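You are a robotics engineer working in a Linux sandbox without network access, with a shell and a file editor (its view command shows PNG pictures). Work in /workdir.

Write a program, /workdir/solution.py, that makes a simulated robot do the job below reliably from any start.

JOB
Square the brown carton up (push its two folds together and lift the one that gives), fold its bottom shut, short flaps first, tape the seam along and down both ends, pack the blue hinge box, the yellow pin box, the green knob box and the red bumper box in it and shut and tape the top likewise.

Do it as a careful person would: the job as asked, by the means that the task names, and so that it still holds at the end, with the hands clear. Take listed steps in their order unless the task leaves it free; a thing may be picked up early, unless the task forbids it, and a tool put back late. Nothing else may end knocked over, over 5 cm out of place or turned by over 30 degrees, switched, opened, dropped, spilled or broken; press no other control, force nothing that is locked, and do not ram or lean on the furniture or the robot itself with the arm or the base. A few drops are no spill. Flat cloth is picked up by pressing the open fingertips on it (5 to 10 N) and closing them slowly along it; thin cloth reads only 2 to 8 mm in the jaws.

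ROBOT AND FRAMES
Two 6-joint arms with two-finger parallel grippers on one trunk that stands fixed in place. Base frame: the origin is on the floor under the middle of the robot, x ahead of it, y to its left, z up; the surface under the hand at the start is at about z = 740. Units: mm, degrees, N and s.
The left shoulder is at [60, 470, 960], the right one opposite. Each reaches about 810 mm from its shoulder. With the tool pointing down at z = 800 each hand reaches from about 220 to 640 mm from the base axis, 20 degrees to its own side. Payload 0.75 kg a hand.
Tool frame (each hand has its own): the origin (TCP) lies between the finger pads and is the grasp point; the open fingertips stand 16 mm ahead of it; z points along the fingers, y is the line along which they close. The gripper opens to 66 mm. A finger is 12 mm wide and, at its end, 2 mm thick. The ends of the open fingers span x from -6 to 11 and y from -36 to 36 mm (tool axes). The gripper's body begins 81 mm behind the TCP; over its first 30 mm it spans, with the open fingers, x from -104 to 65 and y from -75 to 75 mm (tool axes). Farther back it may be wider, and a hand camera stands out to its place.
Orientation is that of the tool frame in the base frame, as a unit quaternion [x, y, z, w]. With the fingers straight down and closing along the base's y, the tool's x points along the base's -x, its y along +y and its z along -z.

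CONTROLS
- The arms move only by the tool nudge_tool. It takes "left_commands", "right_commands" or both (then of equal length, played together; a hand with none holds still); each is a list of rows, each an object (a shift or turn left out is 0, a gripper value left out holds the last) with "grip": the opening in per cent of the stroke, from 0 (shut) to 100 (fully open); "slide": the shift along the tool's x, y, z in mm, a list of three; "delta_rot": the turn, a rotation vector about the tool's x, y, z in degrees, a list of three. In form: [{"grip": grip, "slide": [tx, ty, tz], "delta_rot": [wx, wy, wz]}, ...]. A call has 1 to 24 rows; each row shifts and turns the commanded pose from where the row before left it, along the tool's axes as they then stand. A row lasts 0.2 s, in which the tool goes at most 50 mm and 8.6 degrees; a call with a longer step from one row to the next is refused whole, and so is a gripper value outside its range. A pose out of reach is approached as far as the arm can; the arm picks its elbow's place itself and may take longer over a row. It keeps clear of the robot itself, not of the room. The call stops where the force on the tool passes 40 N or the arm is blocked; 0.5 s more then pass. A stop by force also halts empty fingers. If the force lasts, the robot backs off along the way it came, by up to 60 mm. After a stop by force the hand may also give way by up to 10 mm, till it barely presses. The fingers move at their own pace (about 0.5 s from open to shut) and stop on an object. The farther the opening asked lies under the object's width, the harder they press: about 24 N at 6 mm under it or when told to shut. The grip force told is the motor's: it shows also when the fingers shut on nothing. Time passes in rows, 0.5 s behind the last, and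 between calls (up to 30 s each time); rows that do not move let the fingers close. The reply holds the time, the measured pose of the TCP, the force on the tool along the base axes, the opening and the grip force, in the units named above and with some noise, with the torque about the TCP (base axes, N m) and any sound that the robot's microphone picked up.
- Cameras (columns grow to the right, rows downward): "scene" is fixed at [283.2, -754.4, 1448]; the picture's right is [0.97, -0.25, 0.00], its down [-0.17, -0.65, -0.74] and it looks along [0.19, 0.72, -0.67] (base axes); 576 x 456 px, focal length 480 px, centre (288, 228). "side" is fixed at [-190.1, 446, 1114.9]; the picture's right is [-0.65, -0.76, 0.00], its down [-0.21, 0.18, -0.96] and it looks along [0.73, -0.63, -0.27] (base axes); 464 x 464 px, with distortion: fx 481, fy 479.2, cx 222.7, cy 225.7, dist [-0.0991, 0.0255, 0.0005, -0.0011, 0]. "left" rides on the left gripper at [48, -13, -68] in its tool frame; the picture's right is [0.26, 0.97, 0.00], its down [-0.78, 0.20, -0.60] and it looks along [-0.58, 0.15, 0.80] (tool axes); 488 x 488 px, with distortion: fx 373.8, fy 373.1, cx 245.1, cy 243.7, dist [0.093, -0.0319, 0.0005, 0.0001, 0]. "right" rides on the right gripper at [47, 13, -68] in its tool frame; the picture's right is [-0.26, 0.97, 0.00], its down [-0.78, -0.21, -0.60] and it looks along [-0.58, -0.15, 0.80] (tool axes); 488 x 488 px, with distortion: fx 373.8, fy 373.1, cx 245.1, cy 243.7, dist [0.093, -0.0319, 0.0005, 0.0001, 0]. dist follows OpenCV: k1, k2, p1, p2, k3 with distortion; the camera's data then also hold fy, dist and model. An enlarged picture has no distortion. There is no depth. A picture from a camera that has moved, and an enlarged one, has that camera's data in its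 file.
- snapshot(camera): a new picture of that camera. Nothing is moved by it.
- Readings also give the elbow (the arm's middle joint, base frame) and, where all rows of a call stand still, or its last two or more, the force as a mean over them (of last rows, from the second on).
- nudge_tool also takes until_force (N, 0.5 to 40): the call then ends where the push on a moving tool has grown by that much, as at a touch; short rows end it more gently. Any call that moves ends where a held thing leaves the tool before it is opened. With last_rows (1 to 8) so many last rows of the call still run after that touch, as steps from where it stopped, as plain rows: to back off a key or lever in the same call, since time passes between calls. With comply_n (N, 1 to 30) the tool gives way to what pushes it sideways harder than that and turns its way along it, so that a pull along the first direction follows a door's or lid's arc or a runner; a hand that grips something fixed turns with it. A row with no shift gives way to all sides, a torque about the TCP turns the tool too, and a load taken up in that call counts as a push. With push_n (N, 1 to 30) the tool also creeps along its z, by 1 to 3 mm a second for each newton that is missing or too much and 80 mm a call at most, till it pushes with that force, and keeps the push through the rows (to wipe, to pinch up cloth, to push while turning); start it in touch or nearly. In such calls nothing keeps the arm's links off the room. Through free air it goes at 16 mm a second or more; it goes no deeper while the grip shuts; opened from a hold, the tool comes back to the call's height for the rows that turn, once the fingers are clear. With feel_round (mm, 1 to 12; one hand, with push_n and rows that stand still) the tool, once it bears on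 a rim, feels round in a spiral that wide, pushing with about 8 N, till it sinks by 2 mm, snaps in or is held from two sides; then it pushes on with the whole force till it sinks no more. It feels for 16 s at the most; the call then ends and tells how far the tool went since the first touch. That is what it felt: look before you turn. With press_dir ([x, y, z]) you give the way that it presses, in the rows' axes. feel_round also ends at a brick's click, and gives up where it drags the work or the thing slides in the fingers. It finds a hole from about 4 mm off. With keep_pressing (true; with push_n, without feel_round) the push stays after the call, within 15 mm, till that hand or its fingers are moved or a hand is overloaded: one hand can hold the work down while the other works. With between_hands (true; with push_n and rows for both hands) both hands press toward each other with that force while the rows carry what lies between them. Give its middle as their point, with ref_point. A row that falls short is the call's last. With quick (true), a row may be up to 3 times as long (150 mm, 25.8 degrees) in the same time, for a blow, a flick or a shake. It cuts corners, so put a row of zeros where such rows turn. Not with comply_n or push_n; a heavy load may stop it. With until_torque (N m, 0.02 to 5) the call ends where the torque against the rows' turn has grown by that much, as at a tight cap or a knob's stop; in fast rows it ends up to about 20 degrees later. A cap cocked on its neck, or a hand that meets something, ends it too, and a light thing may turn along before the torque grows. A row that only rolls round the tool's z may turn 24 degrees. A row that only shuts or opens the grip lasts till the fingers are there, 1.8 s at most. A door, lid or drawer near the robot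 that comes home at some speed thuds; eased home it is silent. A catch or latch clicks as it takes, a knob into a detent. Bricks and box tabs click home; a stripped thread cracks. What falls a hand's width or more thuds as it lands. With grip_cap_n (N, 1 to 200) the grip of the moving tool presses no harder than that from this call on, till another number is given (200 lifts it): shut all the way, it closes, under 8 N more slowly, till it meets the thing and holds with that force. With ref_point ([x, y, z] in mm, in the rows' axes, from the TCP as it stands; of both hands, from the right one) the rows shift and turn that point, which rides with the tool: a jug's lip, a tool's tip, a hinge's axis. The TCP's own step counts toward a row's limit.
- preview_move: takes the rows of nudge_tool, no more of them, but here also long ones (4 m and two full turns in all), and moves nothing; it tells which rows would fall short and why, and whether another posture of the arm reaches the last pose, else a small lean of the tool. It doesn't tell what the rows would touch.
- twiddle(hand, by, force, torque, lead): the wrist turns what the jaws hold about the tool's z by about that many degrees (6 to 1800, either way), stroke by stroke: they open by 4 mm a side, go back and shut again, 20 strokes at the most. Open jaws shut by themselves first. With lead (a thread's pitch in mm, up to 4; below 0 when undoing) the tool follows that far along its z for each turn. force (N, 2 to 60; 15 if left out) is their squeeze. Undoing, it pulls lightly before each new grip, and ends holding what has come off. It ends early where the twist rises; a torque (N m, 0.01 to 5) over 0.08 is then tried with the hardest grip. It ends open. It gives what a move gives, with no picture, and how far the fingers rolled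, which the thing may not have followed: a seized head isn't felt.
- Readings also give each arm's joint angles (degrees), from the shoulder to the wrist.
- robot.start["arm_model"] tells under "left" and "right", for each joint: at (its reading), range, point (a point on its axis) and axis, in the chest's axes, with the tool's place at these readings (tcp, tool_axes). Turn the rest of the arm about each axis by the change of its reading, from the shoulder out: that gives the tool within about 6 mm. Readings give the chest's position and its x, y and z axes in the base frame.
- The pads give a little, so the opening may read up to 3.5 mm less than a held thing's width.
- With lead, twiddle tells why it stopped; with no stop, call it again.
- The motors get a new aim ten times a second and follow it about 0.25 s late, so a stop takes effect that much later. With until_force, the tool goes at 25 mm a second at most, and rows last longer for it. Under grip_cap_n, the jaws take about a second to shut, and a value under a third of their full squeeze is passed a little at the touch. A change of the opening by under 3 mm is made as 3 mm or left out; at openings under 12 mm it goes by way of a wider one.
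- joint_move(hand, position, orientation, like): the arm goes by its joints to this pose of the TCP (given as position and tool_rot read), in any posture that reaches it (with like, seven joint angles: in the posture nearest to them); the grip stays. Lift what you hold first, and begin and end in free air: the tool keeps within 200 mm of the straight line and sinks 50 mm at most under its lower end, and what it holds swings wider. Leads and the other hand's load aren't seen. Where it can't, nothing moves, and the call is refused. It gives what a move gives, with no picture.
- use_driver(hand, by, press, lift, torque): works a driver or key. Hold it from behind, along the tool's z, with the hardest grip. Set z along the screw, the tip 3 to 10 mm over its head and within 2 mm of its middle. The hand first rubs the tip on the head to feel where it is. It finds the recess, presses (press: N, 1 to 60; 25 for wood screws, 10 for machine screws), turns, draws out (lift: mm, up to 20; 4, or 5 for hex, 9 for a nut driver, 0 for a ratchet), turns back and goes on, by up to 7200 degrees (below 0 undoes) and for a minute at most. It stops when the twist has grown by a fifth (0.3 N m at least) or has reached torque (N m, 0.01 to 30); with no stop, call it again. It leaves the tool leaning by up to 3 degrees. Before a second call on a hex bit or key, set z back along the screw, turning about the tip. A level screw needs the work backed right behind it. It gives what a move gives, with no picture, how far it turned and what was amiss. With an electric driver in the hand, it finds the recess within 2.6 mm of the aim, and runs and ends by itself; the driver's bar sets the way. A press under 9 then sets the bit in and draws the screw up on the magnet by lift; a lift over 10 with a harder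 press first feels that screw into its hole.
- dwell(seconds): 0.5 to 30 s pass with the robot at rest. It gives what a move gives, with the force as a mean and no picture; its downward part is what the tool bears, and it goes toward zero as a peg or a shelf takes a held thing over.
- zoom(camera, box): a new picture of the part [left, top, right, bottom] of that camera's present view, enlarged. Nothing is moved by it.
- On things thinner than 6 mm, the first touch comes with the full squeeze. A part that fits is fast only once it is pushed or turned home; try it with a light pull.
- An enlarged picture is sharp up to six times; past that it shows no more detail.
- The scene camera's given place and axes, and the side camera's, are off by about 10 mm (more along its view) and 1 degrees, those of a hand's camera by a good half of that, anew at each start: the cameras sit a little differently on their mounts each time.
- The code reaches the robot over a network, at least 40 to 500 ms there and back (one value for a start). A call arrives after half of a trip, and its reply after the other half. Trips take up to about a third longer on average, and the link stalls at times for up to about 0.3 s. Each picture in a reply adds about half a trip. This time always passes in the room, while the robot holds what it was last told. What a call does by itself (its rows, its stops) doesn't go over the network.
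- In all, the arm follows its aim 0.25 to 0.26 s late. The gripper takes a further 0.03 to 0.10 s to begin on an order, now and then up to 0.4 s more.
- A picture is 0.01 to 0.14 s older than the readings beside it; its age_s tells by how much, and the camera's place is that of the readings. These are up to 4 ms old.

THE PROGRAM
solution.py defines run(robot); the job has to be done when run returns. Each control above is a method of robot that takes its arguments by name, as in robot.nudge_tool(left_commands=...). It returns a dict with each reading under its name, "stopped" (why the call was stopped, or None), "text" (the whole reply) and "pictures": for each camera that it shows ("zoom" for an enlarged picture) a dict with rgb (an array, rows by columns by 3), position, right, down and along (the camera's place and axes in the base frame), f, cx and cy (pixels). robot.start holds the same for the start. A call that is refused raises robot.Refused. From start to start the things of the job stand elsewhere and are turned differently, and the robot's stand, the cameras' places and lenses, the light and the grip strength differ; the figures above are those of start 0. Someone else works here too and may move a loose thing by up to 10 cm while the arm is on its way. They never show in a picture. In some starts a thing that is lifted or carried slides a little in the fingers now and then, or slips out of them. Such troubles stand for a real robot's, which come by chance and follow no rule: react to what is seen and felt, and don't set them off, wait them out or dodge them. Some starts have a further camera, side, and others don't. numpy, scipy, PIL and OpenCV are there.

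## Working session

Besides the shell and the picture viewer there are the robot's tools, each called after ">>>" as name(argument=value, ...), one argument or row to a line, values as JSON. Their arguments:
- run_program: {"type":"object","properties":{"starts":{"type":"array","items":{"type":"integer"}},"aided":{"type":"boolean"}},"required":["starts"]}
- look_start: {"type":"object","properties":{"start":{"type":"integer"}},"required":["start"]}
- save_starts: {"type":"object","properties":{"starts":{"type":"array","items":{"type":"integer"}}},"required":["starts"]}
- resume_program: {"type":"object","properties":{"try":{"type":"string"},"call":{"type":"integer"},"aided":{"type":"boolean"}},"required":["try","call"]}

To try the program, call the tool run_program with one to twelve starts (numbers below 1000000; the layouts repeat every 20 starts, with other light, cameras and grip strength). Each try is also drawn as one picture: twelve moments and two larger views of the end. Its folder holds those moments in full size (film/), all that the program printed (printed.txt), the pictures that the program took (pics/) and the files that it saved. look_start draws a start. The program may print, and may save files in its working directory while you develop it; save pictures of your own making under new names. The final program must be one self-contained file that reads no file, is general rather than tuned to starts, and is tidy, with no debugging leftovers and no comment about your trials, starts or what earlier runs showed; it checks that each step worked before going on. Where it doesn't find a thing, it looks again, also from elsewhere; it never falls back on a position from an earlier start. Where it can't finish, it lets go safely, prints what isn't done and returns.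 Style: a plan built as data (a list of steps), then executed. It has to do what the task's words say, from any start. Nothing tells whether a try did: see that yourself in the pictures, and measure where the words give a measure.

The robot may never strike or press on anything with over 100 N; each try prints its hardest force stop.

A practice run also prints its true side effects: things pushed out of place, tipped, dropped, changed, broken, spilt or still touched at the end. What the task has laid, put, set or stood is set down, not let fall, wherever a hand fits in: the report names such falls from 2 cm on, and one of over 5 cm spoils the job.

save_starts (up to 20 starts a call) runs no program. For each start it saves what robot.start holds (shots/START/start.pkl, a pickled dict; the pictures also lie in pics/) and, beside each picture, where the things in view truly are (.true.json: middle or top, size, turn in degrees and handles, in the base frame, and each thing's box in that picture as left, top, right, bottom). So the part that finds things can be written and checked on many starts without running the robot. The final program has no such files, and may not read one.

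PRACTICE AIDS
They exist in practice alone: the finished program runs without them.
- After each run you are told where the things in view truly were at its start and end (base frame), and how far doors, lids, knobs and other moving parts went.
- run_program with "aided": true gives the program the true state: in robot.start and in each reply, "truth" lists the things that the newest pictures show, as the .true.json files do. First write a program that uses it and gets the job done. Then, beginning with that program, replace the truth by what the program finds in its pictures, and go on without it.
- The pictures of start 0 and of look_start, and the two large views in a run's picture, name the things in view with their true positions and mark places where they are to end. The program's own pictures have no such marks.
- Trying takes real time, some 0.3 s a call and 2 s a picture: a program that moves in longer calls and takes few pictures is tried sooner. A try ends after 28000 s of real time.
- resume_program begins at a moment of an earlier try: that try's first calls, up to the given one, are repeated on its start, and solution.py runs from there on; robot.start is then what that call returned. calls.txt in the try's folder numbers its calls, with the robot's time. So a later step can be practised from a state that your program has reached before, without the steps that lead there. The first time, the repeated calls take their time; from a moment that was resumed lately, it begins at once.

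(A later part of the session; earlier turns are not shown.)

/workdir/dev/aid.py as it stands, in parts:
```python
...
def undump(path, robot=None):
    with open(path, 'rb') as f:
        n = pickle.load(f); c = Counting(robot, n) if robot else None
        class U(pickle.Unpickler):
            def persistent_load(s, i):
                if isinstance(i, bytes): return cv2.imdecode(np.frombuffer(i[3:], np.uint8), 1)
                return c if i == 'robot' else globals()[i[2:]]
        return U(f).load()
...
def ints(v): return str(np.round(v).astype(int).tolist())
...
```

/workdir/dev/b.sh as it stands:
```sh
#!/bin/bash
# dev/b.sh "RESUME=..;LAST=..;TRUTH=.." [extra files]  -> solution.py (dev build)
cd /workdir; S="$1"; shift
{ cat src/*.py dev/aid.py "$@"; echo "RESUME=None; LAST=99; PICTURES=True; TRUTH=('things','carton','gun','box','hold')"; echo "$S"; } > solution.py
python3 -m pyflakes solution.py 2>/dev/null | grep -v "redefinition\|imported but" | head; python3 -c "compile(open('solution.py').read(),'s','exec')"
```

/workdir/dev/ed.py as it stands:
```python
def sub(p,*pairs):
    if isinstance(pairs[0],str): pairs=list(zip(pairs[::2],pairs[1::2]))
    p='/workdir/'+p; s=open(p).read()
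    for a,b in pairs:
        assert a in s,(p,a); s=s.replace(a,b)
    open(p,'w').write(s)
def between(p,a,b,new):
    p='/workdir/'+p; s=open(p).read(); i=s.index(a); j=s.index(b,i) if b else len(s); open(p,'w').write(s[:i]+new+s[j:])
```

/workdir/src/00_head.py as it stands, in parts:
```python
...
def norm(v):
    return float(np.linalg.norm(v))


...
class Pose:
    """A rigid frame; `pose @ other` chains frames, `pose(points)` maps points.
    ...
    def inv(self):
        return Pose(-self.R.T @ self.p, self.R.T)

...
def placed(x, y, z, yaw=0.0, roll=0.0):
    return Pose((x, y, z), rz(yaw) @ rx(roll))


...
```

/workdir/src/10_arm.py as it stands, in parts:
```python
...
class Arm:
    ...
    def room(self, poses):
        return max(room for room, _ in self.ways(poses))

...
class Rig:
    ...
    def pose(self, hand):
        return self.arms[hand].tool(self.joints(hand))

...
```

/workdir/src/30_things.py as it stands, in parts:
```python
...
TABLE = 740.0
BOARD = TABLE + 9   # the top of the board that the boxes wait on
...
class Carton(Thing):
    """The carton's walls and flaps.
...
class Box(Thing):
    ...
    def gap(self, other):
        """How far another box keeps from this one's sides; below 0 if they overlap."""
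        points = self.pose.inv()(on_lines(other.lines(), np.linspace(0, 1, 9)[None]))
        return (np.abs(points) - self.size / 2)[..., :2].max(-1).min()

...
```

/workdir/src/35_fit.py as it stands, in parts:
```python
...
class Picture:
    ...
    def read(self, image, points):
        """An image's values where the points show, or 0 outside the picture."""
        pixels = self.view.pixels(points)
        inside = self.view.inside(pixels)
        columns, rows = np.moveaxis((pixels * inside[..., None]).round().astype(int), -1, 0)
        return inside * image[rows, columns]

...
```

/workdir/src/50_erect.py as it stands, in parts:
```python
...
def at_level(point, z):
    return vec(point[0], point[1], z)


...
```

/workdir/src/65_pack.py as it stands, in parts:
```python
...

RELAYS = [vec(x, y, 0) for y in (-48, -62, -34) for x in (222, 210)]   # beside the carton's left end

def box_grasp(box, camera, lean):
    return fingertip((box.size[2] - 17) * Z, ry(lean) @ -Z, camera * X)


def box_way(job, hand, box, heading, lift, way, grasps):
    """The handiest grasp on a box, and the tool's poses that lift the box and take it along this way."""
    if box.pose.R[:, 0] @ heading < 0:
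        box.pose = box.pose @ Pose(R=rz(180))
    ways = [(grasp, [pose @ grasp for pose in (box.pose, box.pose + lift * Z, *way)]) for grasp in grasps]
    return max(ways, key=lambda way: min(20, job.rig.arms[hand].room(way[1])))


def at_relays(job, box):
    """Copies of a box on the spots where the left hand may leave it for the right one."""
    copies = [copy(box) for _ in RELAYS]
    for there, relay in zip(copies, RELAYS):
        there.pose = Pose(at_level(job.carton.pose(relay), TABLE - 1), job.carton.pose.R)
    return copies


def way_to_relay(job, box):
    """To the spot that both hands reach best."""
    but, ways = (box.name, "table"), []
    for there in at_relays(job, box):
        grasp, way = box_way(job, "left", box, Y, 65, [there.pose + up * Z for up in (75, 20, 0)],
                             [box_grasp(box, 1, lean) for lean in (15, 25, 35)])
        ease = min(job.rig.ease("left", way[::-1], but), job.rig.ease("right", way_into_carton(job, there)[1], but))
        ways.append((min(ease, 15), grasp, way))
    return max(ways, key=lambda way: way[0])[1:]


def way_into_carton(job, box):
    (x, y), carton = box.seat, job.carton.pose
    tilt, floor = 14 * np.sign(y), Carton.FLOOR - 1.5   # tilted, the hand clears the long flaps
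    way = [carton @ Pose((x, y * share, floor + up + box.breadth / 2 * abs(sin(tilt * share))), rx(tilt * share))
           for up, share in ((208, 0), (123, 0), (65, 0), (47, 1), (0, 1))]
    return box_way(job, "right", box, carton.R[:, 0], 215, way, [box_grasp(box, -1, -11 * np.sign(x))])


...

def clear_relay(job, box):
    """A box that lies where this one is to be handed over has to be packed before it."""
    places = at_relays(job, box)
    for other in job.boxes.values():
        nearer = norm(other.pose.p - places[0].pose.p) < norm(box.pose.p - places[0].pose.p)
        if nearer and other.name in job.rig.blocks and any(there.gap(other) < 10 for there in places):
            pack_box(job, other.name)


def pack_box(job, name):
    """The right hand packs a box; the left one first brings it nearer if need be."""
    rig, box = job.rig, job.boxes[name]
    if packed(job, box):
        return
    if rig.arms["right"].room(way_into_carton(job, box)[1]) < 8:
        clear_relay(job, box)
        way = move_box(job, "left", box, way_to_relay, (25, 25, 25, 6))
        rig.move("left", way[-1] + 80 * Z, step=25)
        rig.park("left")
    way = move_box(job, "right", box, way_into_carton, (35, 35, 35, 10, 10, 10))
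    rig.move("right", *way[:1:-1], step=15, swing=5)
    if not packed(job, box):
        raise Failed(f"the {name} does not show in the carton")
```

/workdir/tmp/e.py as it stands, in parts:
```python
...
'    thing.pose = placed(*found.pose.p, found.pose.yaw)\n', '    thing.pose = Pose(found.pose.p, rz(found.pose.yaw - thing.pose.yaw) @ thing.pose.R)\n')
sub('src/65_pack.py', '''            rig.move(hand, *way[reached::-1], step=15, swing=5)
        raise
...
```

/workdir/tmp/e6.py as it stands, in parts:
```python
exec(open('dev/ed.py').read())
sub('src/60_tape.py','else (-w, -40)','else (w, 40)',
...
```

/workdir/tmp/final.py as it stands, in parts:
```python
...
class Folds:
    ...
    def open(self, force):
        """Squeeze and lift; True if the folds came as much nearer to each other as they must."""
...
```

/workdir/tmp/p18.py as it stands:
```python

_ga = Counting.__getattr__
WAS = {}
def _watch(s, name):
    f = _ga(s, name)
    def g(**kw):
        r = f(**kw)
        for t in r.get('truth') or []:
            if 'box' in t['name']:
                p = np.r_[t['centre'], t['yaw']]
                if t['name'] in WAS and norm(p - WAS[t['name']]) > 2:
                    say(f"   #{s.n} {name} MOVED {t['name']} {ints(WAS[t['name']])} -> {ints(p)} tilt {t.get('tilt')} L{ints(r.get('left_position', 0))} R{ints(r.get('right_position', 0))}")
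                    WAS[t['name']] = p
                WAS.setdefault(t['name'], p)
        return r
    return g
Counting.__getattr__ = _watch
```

```bash
cd /workdir && sed -n '/== 18/,$p' runs/116_start941/notes.txt | cut -c1-190; grep MOVED runs/116_start941/notes.txt | head -3
```

```text
== 18 bring the carton into place
-- 19.ck call 363 1s peak9 [393,-207,792] yaw130 k-2 u[0,1,0,1]
== 19 look at the boxes
#367 saw blue q0.17 at[412,194,746] 86 err[7,-2,-3] 0.4
#367 saw yellow q0.18 at[291,57,744] 93 err[6,3,4] -0.3
#367 saw green q0.18 at[502,187,747] 86 err[8,-2,-2] -0.4
#367 saw red q0.14 at[493,72,747] 88 err[7,-3,-2] 1.8
-- 20.ck call 369 11s peak9 [393,-207,792] yaw130 k-2 u[0,1,0,1]
== 20 pack the blue hinge box
#372 saw yellow q0.21 at[291,53,740] 92 moved[-1,-3] -0 err[6,-1,0] -0.6
#378 glance yellow True q0.30 moved[0,0,-3] -0 err[6,-1,-3] -0.7
#379 at the thing Le[-1,0,0] f[0,1,-1] w63 Re[-2,-1,0] f[2,2,1] w66 | d[3,2,0] r[0,0,1] k-2 u[0,1,0,1]
#380 gripped 44.2 Le[-1,0,-2] f[0,1,-2] w44 Re[-3,-1,0] f[2,2,1] w66 | d[3,2,0] r[0,0,1] k-2 u[0,1,0,1]
   #381 nudge_tool MOVED yellow pin box [285,54,755,-87] -> [284,53,822,-87] tilt 0 L[288,62,831] R[317,-100,1106]
   #382 nudge_tool MOVED yellow pin box [284,53,822,-87] -> [286,-5,833,-49] tilt 0 L[291,7,841] R[317,-100,1106]
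   #383 nudge_tool MOVED yellow pin box [286,-5,833,-49] -> [286,-5,780,-49] tilt 0 L[291,7,788] R[317,-100,1106]
   #384 nudge_tool MOVED yellow pin box [286,-5,780,-49] -> [286,-5,776,-49] tilt 0 L[291,7,785] R[317,-100,1107]
   #388 nudge_tool MOVED yellow pin box [286,-5,776,-49] -> [286,-6,761,-50] tilt 1 L[292,6,769] R[317,-100,1107]
#388 set down Le[-1,0,3] f[-2,4,3] w44 Re[-3,-1,1] f[2,3,0] w66 | d[3,2,0] r[0,0,1] k-2 u[0,1,0,1] y[222,-49,-31]t1
   #389 nudge_tool MOVED yellow pin box [286,-6,761,-50] -> [285,-6,755,-50] tilt 0 L[290,7,768] R[317,-100,1107]
#394 saw yellow q0.22 at[292,-6,740] 130 moved[1,1] 1 err[7,0,0] -0.2
#403 glance yellow True q0.31 moved[-1,1,-3] -0 err[6,1,-3] -0.5
#404 at the thing Re[2,0,3] f[0,-1,1] w66 | d[3,3,0] r[0,0,0] k-2 u[0,1,0,1]
   #405 nudge_tool MOVED yellow pin box [285,-6,755,-50] -> [287,-5,755,-50] tilt 0 L[285,407,1054] R[285,1,767]
#405 gripped 44.2 Re[2,-1,0] f[-1,-1,2] w44 | d[3,3,0] r[0,0,0] k-2 u[0,1,0,1]
   #406 nudge_tool MOVED yellow pin box [287,-5,755,-50] -> [287,-5,968,-50] tilt 0 L[285,407,1054] R[285,2,980]
   #407 nudge_tool MOVED yellow pin box [287,-5,968,-50] -> [436,-254,968,-50] tilt 1 L[285,407,1054] R[435,-249,982]
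   #408 nudge_tool MOVED yellow pin box [436,-254,968,-50] -> [436,-255,886,-50] tilt 0 L[285,407,1054] R[435,-249,900]
   #409 nudge_tool MOVED yellow pin box [436,-255,886,-50] -> [435,-255,884,-50] tilt 0 L[285,407,1054] R[434,-249,897]
   #410 nudge_tool MOVED yellow pin box [435,-255,884,-50] -> [433,-252,883,-50] tilt 0 L[285,407,1054] R[432,-247,897]
   #412 nudge_tool MOVED yellow pin box [433,-252,883,-50] -> [433,-251,885,-50] tilt 1 L[285,407,1054] R[432,-246,898]
   #413 nudge_tool MOVED yellow pin box [433,-251,885,-50] -> [434,-251,830,-50] tilt 0 L[285,407,1054] R[433,-245,844]
   #414 nudge_tool MOVED yellow pin box [434,-251,830,-50] -> [411,-269,817,-49] tilt 14 L[284,407,1054] R[413,-262,830]
   #415 nudge_tool MOVED yellow pin box [411,-269,817,-49] -> [411,-270,769,-50] tilt 14 L[284,407,1054] R[412,-263,782]
#415 set down Re[1,2,2] f[0,0,-1] w44 | d[3,3,0] r[0,0,0] k-2 u[0,1,0,1] y[-60,27,-23]t14
   #416 nudge_tool MOVED yellow pin box [411,-270,769,-50] -> [409,-271,762,-49] tilt 0 L[284,407,1054] R[412,-263,782]
#420 out 0.82 Re[-2,3,1] f[1,-1,-1] w53 | d[3,2,0] r[0,0,1] k-2 u[0,1,0,1] y[-59,30,-30]t0
#424 saw blue q0.20 at[412,193,745] 86 moved[0,0] -1 err[7,-3,-4] -0.3
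#433 glance blue True q0.35 moved[-1,0,1] -0 err[7,-2,-3] -0.7
#434 at the thing Le[-1,0,2] f[0,0,-1] w66 Re[-1,2,4] f[1,0,-3] w53 | d[3,2,0] r[0,0,1] k-2 u[0,1,0,1]
#435 gripped 49.3 Le[-2,-1,1] f[0,1,-2] w49 Re[-1,2,4] f[1,0,-4] w53 | d[3,2,0] r[0,0,1] k-2 u[0,1,0,1]
   #436 nudge_tool MOVED blue hinge box [405,196,769,-94] -> [404,196,830,-93] tilt 1 L[406,200,849] R[432,-246,990]
   #437 nudge_tool MOVED blue hinge box [404,196,830,-93] -> [273,-13,837,-49] tilt 0 L[278,-2,852] R[432,-246,990]
   #438 nudge_tool MOVED blue hinge box [273,-13,837,-49] -> [274,-12,782,-49] tilt 0 L[280,-1,797] R[432,-246,990]
   #439 nudge_tool MOVED blue hinge box [274,-12,782,-49] -> [273,-13,779,-49] tilt 0 L[279,-2,795] R[432,-246,990]
   #440 nudge_tool MOVED blue hinge box [273,-13,779,-49] -> [275,-16,782,-49] tilt 0 L[281,-5,798] R[432,-246,991]
   #442 nudge_tool MOVED blue hinge box [275,-16,782,-49] -> [275,-13,780,-49] tilt 0 L[281,-2,795] R[432,-246,991]
   #443 nudge_tool MOVED blue hinge box [275,-13,780,-49] -> [276,-12,762,-49] tilt 0 L[282,-1,777] R[432,-246,991]
#443 set down Le[1,2,1] f[-1,2,2] w49 Re[-1,1,5] f[1,0,-3] w53 | d[3,2,0] r[0,0,1] k-2 u[0,1,0,1] b[224,-37,-30]t0 y[-59,30,-30]t0
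#451 saw blue q0.22 at[282,-10,740] 131 moved[1,3] 1 err[6,2,0] 0.1
#460 glance blue True q0.32 moved[-1,-1,-3] -0 err[5,1,-3] -0.1
#461 at the thing Re[3,1,6] f[0,1,-2] w66 | d[3,2,0] r[0,0,1] k-2 u[0,1,0,1]
   #462 nudge_tool MOVED blue hinge box [276,-12,762,-49] -> [276,-11,760,-49] tilt 0 L[284,407,1054] R[276,-11,778]
#462 gripped 49.3 Re[1,-1,3] f[1,1,-1] w49 | d[3,2,0] r[0,0,1] k-2 u[0,1,0,1]
   #463 nudge_tool MOVED blue hinge box [276,-11,760,-49] -> [279,-11,974,-49] tilt 1 L[284,407,1054] R[280,-9,992]
   #464 nudge_tool MOVED blue hinge box [279,-11,974,-49] -> [378,-183,972,-50] tilt 0 L[284,407,1054] R[379,-183,990]
   #465 nudge_tool MOVED blue hinge box [378,-183,972,-50] -> [376,-184,890,-49] tilt 0 L[284,407,1054] R[376,-185,908]
   #466 nudge_tool MOVED blue hinge box [376,-184,890,-49] -> [376,-184,888,-50] tilt 0 L[284,407,1054] R[376,-185,906]
   #468 nudge_tool MOVED blue hinge box [376,-184,888,-50] -> [375,-184,831,-50] tilt 0 L[284,407,1054] R[375,-184,850]
   #469 nudge_tool MOVED blue hinge box [375,-184,831,-50] -> [397,-163,816,-50] tilt 13 L[284,407,1054] R[391,-165,834]
   #470 nudge_tool MOVED blue hinge box [397,-163,816,-50] -> [398,-163,773,-50] tilt 14 L[284,407,1054] R[392,-165,791]
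#470 set down Re[0,-1,2] f[1,2,0] w49 | d[3,2,0] r[0,0,1] k-2 u[0,1,0,1] b[30,-32,-19]t14 y[-59,30,-30]t0
   #471 nudge_tool MOVED blue hinge box [398,-163,773,-50] -> [399,-163,767,-49] tilt 4 L[284,407,1054] R[391,-165,791]
#475 out 0.60 Re[-1,0,-1] f[3,1,-1] w58 | d[3,2,0] r[0,0,1] k-2 u[0,1,0,1] b[29,-32,-25]t4 y[-59,30,-30]t0
-- 21.ck call 476 214s peak13 [394,-207,792] yaw131 k-2 u[0,1,0,1]
== 21 pack the yellow pin box
#479 out 0.83 Re[-1,0,-2] f[1,1,0] w58 | d[3,2,0] r[0,0,1] k-2 u[0,1,0,1] b[29,-32,-25]t4 y[-59,30,-30]t0
-- 22.ck call 480 4s peak3 [394,-207,792] yaw131 k-2 u[0,1,0,1]
== 22 pack the green knob box
#484 saw green q0.20 at[502,187,746] 86 moved[1,0] 0 err[8,-2,-3] -0.1
#490 glance green True q0.30 moved[-1,0,1] -0 err[7,-2,-2] -0.4
#491 at the thing Le[1,0,1] f[1,-1,-3] w63 Re[-1,-1,-5] f[0,1,2] w58 | d[3,2,0] r[0,0,1] k-2 u[0,1,0,1]
#492 gripped 44.2 Le[-1,-1,-1] f[-3,2,0] w44 Re[0,-2,-5] f[0,1,2] w58 | d[3,2,0] r[0,0,1] k-2 u[0,1,0,1]
   #493 nudge_tool MOVED green knob box [494,189,769,-94] -> [495,190,830,-94] tilt 0 L[497,194,847] R[433,-249,981]
   #494 nudge_tool MOVED green knob box [495,190,830,-94] -> [273,-15,837,-50] tilt 0 L[278,-4,850] R[433,-249,981]
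   #495 nudge_tool MOVED green knob box [273,-15,837,-50] -> [273,-14,782,-49] tilt 0 L[279,-3,796] R[433,-250,981]
   #498 nudge_tool MOVED green knob box [273,-14,782,-49] -> [275,-14,783,-50] tilt 1 L[282,-3,796] R[433,-250,980]
   #499 nudge_tool MOVED green knob box [275,-14,783,-50] -> [276,-16,765,-50] tilt 0 L[283,-4,778] R[433,-250,980]
#499 set down Le[1,-1,1] f[-1,2,2] w44 Re[0,-2,-5] f[0,1,3] w58 | d[3,2,0] r[0,0,1] k-2 u[0,1,0,1] b[29,-32,-25]t4 y[-59,30,-30]t0 g[221,-35,-27]t0
   #500 nudge_tool MOVED green knob box [276,-16,765,-50] -> [276,-16,760,-50] tilt 0 L[283,-4,778] R[433,-250,980]
#507 saw green q0.22 at[282,-14,740] 130 moved[1,3] 0 err[6,2,0] 0.1
#516 glance green True q0.30 moved[-1,0,-3] -0 err[5,2,-3] -0.3
#517 at the thing Re[1,0,2] f[0,0,-1] w63 | d[3,2,0] r[0,0,1] k-2 u[0,1,0,1]
#518 gripped 44.2 Re[0,-1,0] f[0,0,-2] w44 | d[3,2,0] r[0,0,1] k-2 u[0,1,0,1]
   #519 nudge_tool MOVED green knob box [276,-16,760,-50] -> [278,-15,973,-49] tilt 1 L[285,408,1055] R[279,-13,988]
   #520 nudge_tool MOVED green knob box [278,-15,973,-49] -> [377,-186,973,-50] tilt 0 L[284,408,1055] R[378,-185,988]
   #521 nudge_tool MOVED green knob box [377,-186,973,-50] -> [376,-187,890,-50] tilt 0 L[284,408,1055] R[376,-187,906]
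   #522 nudge_tool MOVED green knob box [376,-187,890,-50] -> [376,-186,887,-49] tilt 0 L[284,408,1055] R[376,-186,903]
   #523 nudge_tool MOVED green knob box [376,-186,887,-49] -> [376,-185,889,-49] tilt 0 L[284,408,1055] R[376,-186,905]
   #525 nudge_tool MOVED green knob box [376,-185,889,-49] -> [377,-184,836,-50] tilt 0 L[284,408,1055] R[377,-184,852]
   #526 nudge_tool MOVED green knob box [377,-184,836,-50] -> [356,-203,823,-50] tilt 13 L[284,408,1055] R[359,-201,838]
   #527 nudge_tool MOVED green knob box [356,-203,823,-50] -> [354,-203,777,-50] tilt 14 L[284,408,1055] R[358,-202,792]
#527 set down Re[1,1,4] f[1,1,0] w44 | d[3,2,0] r[0,0,1] k-2 u[0,1,0,1] b[29,-32,-25]t4 y[-59,30,-30]t0 g[28,28,-15]t14
   #528 nudge_tool MOVED blue hinge box [399,-163,767,-49] -> [401,-162,767,-50] tilt 4 L[284,408,1055] R[356,-202,793]
   #528 nudge_tool MOVED yellow pin box [409,-271,762,-49] -> [410,-269,762,-49] tilt 0 L[284,408,1055] R[356,-202,793]
   #528 nudge_tool MOVED green knob box [354,-203,777,-50] -> [352,-206,767,-49] tilt 4 L[284,408,1055] R[356,-202,793]
#532 out 0.85 Re[-1,0,-2] f[1,1,-1] w53 | d[3,-1,0] r[0,0,0] k-2 u[0,1,0,1] b[29,-32,-25]t4 y[-59,31,-30]t0 g[27,34,-25]t4
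-- 23.ck call 533 106s peak11 [395,-204,792] yaw130 k-2 u[0,1,0,1]
== 23 pack the red bumper box
#537 saw red q0.18 at[493,71,745] 86 moved[0,0] -2 err[7,-4,-4] 0.0
#544 glance red True q0.32 moved[-1,0,1] -1 err[6,-4,-2] -0.6
#545 at the thing Le[1,0,1] f[-2,2,0] w63 Re[-1,-2,-4] f[1,1,0] w53 | d[3,-1,0] r[0,0,0] k-2 u[0,1,0,1]
#546 gripped 43.8 Le[0,0,0] f[-1,1,-1] w44 Re[-1,-2,-5] f[1,1,0] w53 | d[3,-1,0] r[0,0,0] k-2 u[0,1,0,1]
   #547 nudge_tool MOVED red bumper box [486,75,761,-94] -> [487,75,821,-93] tilt 1 L[490,82,832] R[432,-249,981]
   #548 nudge_tool MOVED red bumper box [487,75,821,-93] -> [292,-14,826,-49] tilt 0 L[298,-1,832] R[432,-250,981]
   #549 nudge_tool MOVED red bumper box [292,-14,826,-49] -> [292,-16,775,-49] tilt 0 L[300,-2,781] R[432,-250,981]
   #551 nudge_tool MOVED red bumper box [292,-16,775,-49] -> [293,-15,754,-49] tilt 0 L[301,0,760] R[432,-250,981]
#551 set down Le[0,-1,0] f[0,0,-1] w44 Re[-1,-2,-5] f[1,2,0] w53 | d[3,-1,0] r[0,0,0] k-2 u[0,1,0,1] b[29,-32,-25]t4 y[-59,31,-30]t0 g[27,34,-25]t4 r[211,-45,-38]t0
#559 saw red q0.19 at[299,-13,740] 131 moved[0,4] 1 err[6,2,0] 0.2
   #562 nudge_tool MOVED red bumper box [293,-15,754,-49] -> [293,-13,752,-49] tilt 0 L[286,407,1056] R[289,-6,811]
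   #563 nudge_tool MOVED red bumper box [293,-13,752,-49] -> [298,54,752,-47] tilt 0 L[286,407,1055] R[290,-6,809]
#568 glance red False q-0.00 moved[0,0,0] 0 err[1,-67,0] -1.8
#572 saw red q0.17 at[305,55,740] 133 moved[6,68] 2 err[7,1,0] 0.4
#575 saw red q0.17 at[304,55,740] 134 moved[-1,0] 0 err[6,1,0] 0.6
FAILED 23 pack the red bumper box at #576: the right hand cannot reach [300.  60. 853.]
#576 let go
#576 failed Re[-1,-1,-1] f[1,2,-2] w63 | d[3,0,0] r[0,0,0] k-2 u[0,1,0,1]
#580 let go done | d[3,0,0] r[0,0,0] k-2 u[0,1,0,1]
#583 saw carton q0.17 at[398,-204,792] 130 moved[1,3] -0 err[3,0,0] -0.8 k-2/-2 u[0,0,0,0]/[0,1,0,1]
== 23 pack the red bumper box
#587 saw red q0.17 at[303,52,740] 133 moved[-1,-3] -1 err[5,-2,0] 0.0
#596 glance red True q0.30 moved[1,1,-3] -1 err[6,-1,-3] -0.7
#597 at the thing Le[2,0,3] f[2,-4,-5] w63 Re[-2,2,-1] f[1,-2,3] w63 | d[2,3,0] r[0,0,1] k-2 u[0,1,0,1]
   #598 nudge_tool MOVED red bumper box [298,54,752,-47] -> [299,56,753,-46] tilt 0 L[307,66,763] R[278,-290,1094]
#598 gripped 43.8 Le[4,0,4] f[-1,0,-1] w44 Re[-3,2,-1] f[1,-2,3] w63 | d[2,3,0] r[0,0,1] k-2 u[0,1,0,1]
   #599 nudge_tool MOVED red bumper box [299,56,753,-46] -> [300,55,819,-46] tilt 0 L[306,64,829] R[278,-290,1094]
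   #600 nudge_tool MOVED red bumper box [300,55,819,-46] -> [289,-1,830,-50] tilt 0 L[296,9,841] R[278,-290,1094]
   #601 nudge_tool MOVED red bumper box [289,-1,830,-50] -> [289,-1,776,-49] tilt 0 L[297,8,786] R[278,-290,1094]
   #602 nudge_tool MOVED red bumper box [289,-1,776,-49] -> [287,1,770,-49] tilt 1 L[294,11,780] R[278,-290,1094]
   #604 nudge_tool MOVED red bumper box [287,1,770,-49] -> [287,-1,753,-50] tilt 0 L[295,9,764] R[278,-290,1094]
#604 set down Le[0,-1,2] f[-1,1,0] w44 Re[-3,2,-1] f[0,-3,5] w63 | d[2,3,0] r[0,0,1] k-2 u[0,1,0,1] b[29,-32,-25]t4 y[-59,30,-30]t0 g[27,34,-25]t4 r[225,-49,-39]t0
#610 saw red q0.18 at[293,0,740] 131 moved[-2,4] 1 err[7,1,0] 0.7
#616 glance red True q0.32 moved[-1,0,-3] -1 err[6,1,-3] -0.3
#617 at the thing Re[0,0,0] f[1,1,-3] w63 | d[2,3,0] r[0,0,1] k-2 u[0,1,0,1]
   #618 nudge_tool MOVED red bumper box [287,-1,753,-50] -> [285,-3,753,-50] tilt 0 L[285,407,1055] R[282,5,758]
#618 gripped 43.5 Re[-2,-3,-3] f[1,1,2] w44 | d[2,3,0] r[0,0,1] k-2 u[0,1,0,1]
   #619 nudge_tool MOVED red bumper box [285,-3,753,-50] -> [287,1,972,-48] tilt 0 L[285,407,1055] R[283,10,978]
   #620 nudge_tool MOVED red bumper box [287,1,972,-48] -> [438,-251,969,-50] tilt 0 L[285,408,1055] R[435,-244,976]
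   #621 nudge_tool MOVED red bumper box [438,-251,969,-50] -> [437,-252,885,-50] tilt 0 L[285,408,1055] R[434,-244,892]
   #622 nudge_tool MOVED red bumper box [437,-252,885,-50] -> [436,-252,828,-50] tilt 0 L[285,408,1055] R[433,-244,835]
   #623 nudge_tool MOVED red bumper box [436,-252,828,-50] -> [456,-232,813,-50] tilt 14 L[285,408,1055] R[450,-224,820]
   #624 nudge_tool MOVED red bumper box [456,-232,813,-50] -> [459,-233,771,-50] tilt 14 L[285,408,1055] R[452,-223,777]
#624 set down Re[0,0,2] f[1,1,-4] w44 | d[2,3,0] r[0,0,1] k-2 u[0,1,0,1] b[29,-32,-25]t4 y[-59,30,-30]t0 g[27,34,-25]t4 r[-63,-30,-21]t14
   #625 nudge_tool MOVED yellow pin box [410,-269,762,-49] -> [407,-273,762,-47] tilt 0 L[285,408,1055] R[452,-223,777]
   #625 nudge_tool MOVED red bumper box [459,-233,771,-50] -> [461,-230,760,-50] tilt 0 L[285,408,1055] R[452,-223,777]
   #626 nudge_tool MOVED red bumper box [461,-230,760,-50] -> [459,-231,760,-50] tilt 0 L[285,408,1055] R[435,-244,976]
#629 out 0.88 Re[0,0,0] f[4,2,-1] w54 | d[2,2,0] r[0,0,1] k-2 u[0,1,0,1] b[29,-32,-25]t4 y[-60,37,-30]t0 g[27,34,-25]t4 r[-61,-31,-32]t0
-- 24.ck call 630 94s peak16 [395,-204,792] yaw130 k-2 u[0,1,0,1]
   #381 nudge_tool MOVED yellow pin box [285,54,755,-87] -> [284,53,822,-87] tilt 0 L[288,62,831] R[317,-100,1106]
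   #382 nudge_tool MOVED yellow pin box [284,53,822,-87] -> [286,-5,833,-49] tilt 0 L[291,7,841] R[317,-100,1106]
   #383 nudge_tool MOVED yellow pin box [286,-5,833,-49] -> [286,-5,780,-49] tilt 0 L[291,7,788] R[317,-100,1106]
```

```bash
cd /workdir && python3 - <<'EOF'
exec(open('dev/ed.py').read())
between('src/65_pack.py','def at_relays','def way_into_carton','''def way_to_relay(job, box):
    """To a spot that both hands reach well, about midway between the table's edge and the boxes' board."""
    there, but, ways = copy(box), (box.name, "table"), []
    for relay in RELAYS:
        there.pose = spot = Pose(at_level(job.carton.pose(relay), TABLE - 1), job.carton.pose.R)
        grasp, way = box_way(job, "left", box, Y, 65, [spot + 75 * Z, spot + 20 * Z, spot],
                             [box_grasp(box, 1, lean) for lean in (15, 25, 35)])
        ease = min(job.rig.ease("left", way[::-1], but), job.rig.ease("right", way_into_carton(job, there)[1], but))
        ways.append((min(ease, 12) - abs(spot.p[0] - 298) / 4, grasp, way))
    return max(ways, key=lambda way: way[0])[1:]


''')
between('src/65_pack.py','def clear_relay','def pack_box','''def clear_relay(job, box):
    """A box that lies where this one is to be handed over has to be packed before it."""
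    (grasp, way), there, middle = way_to_relay(job, box), copy(box), job.carton.pose(RELAYS[0])
    there.pose = way[-1] @ grasp.inv()
    for other in job.boxes.values():
        nearer = norm(other.pose.p - middle) < norm(box.pose.p - middle)
        if nearer and other.name in job.rig.blocks and there.gap(other) < 15:
            pack_box(job, other.name)


''')
sub('src/65_pack.py','for y in (-48, -62, -34) for x','for y in (-55, -66, -44, -77, -33) for x')
EOF
cat > tmp/q3.py <<'EOF'
exec(open('/workdir/dev/off.py').read())
d = undump('/workdir/runs/116_start941/20.ck'); job=d[0]; rig=job.rig
yel=job.boxes['yellow pin box']; yel.pose=placed(395,65,BOARD,90)
random=np.random.default_rng(0)
for k in range(14):
    dx=random.uniform(-1,1,3)*(9,9,4)*(k>0)
    job.carton.pose=placed(398+dx[0],-203+dx[1],TABLE+Carton.LID,130+dx[2]); out=[]
    for n in ('blue hinge box','red bumper box'):
        b=job.boxes[n]; grasp,way=way_to_relay(job,b); there=copy(b); there.pose=way[-1]@grasp.inv()
        out.append(f"{ints(there.pose.p[:2])} c{ints(job.carton.pose.inv()(there.pose.p)[:2])} gap{there.gap(yel):.0f} L{rig.arms['left'].room(way):.0f} R{rig.arms['right'].room(way_into_carton(job,there)[1]):.0f}")
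    print(ints(dx),*out)
EOF
python3 tmp/q3.py; dev/b.sh "LAST=3;PICTURES=False" tmp/p18.py
```

```text
[0, 0, 0] [297, 2] c[222, -55] gap50 L31 R24 [297, 2] c[222, -55] gap53 L18 R16
[-9, 6, 3] [293, 17] c[222, -77] gap42 L33 R22 [301, 8] c[210, -77] gap44 L18 R15
[2, 4, 0] [298, 6] c[222, -55] gap47 L31 R24 [298, 6] c[222, -55] gap50 L18 R15
[8, 6, -4] [302, 2] c[222, -33] gap49 L31 R24 [302, 2] c[222, -33] gap51 L18 R15
[6, -8, 2] [297, -9] c[222, -55] gap57 L29 R26 [297, -9] c[222, -55] gap60 L18 R19
[-6, 7, 0] [299, 15] c[222, -66] gap41 L33 R22 [298, -1] c[210, -55] gap54 L18 R17
[-4, -1, -4] [299, 1] c[222, -44] gap52 L31 R25 [299, 1] c[222, -44] gap54 L18 R16
[-7, 3, 1] [303, 18] c[222, -77] gap35 L33 R21 [295, 11] c[222, -66] gap49 L18 R15
[2, -2, 4] [301, 8] c[222, -77] gap41 L31 R23 [301, 8] c[222, -77] gap44 L18 R15
[9, 3, 1] [294, -4] c[222, -44] gap57 L30 R25 [301, -13] c[210, -44] gap59 L18 R19
[3, -2, -3] [294, -8] c[222, -33] gap61 L30 R27 [301, -18] c[210, -33] gap63 L18 R19
[4, 0, -2] [298, -1] c[222, -44] gap53 L31 R25 [298, -1] c[222, -44] gap55 L18 R17
[0, 7, 3] [301, 18] c[222, -77] gap35 L33 R21 [301, 18] c[222, -77] gap38 L18 R13
[-3, 1, -1] [300, 6] c[222, -55] gap47 L31 R24 [299, -10] c[210, -44] gap60 L18 R18
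```

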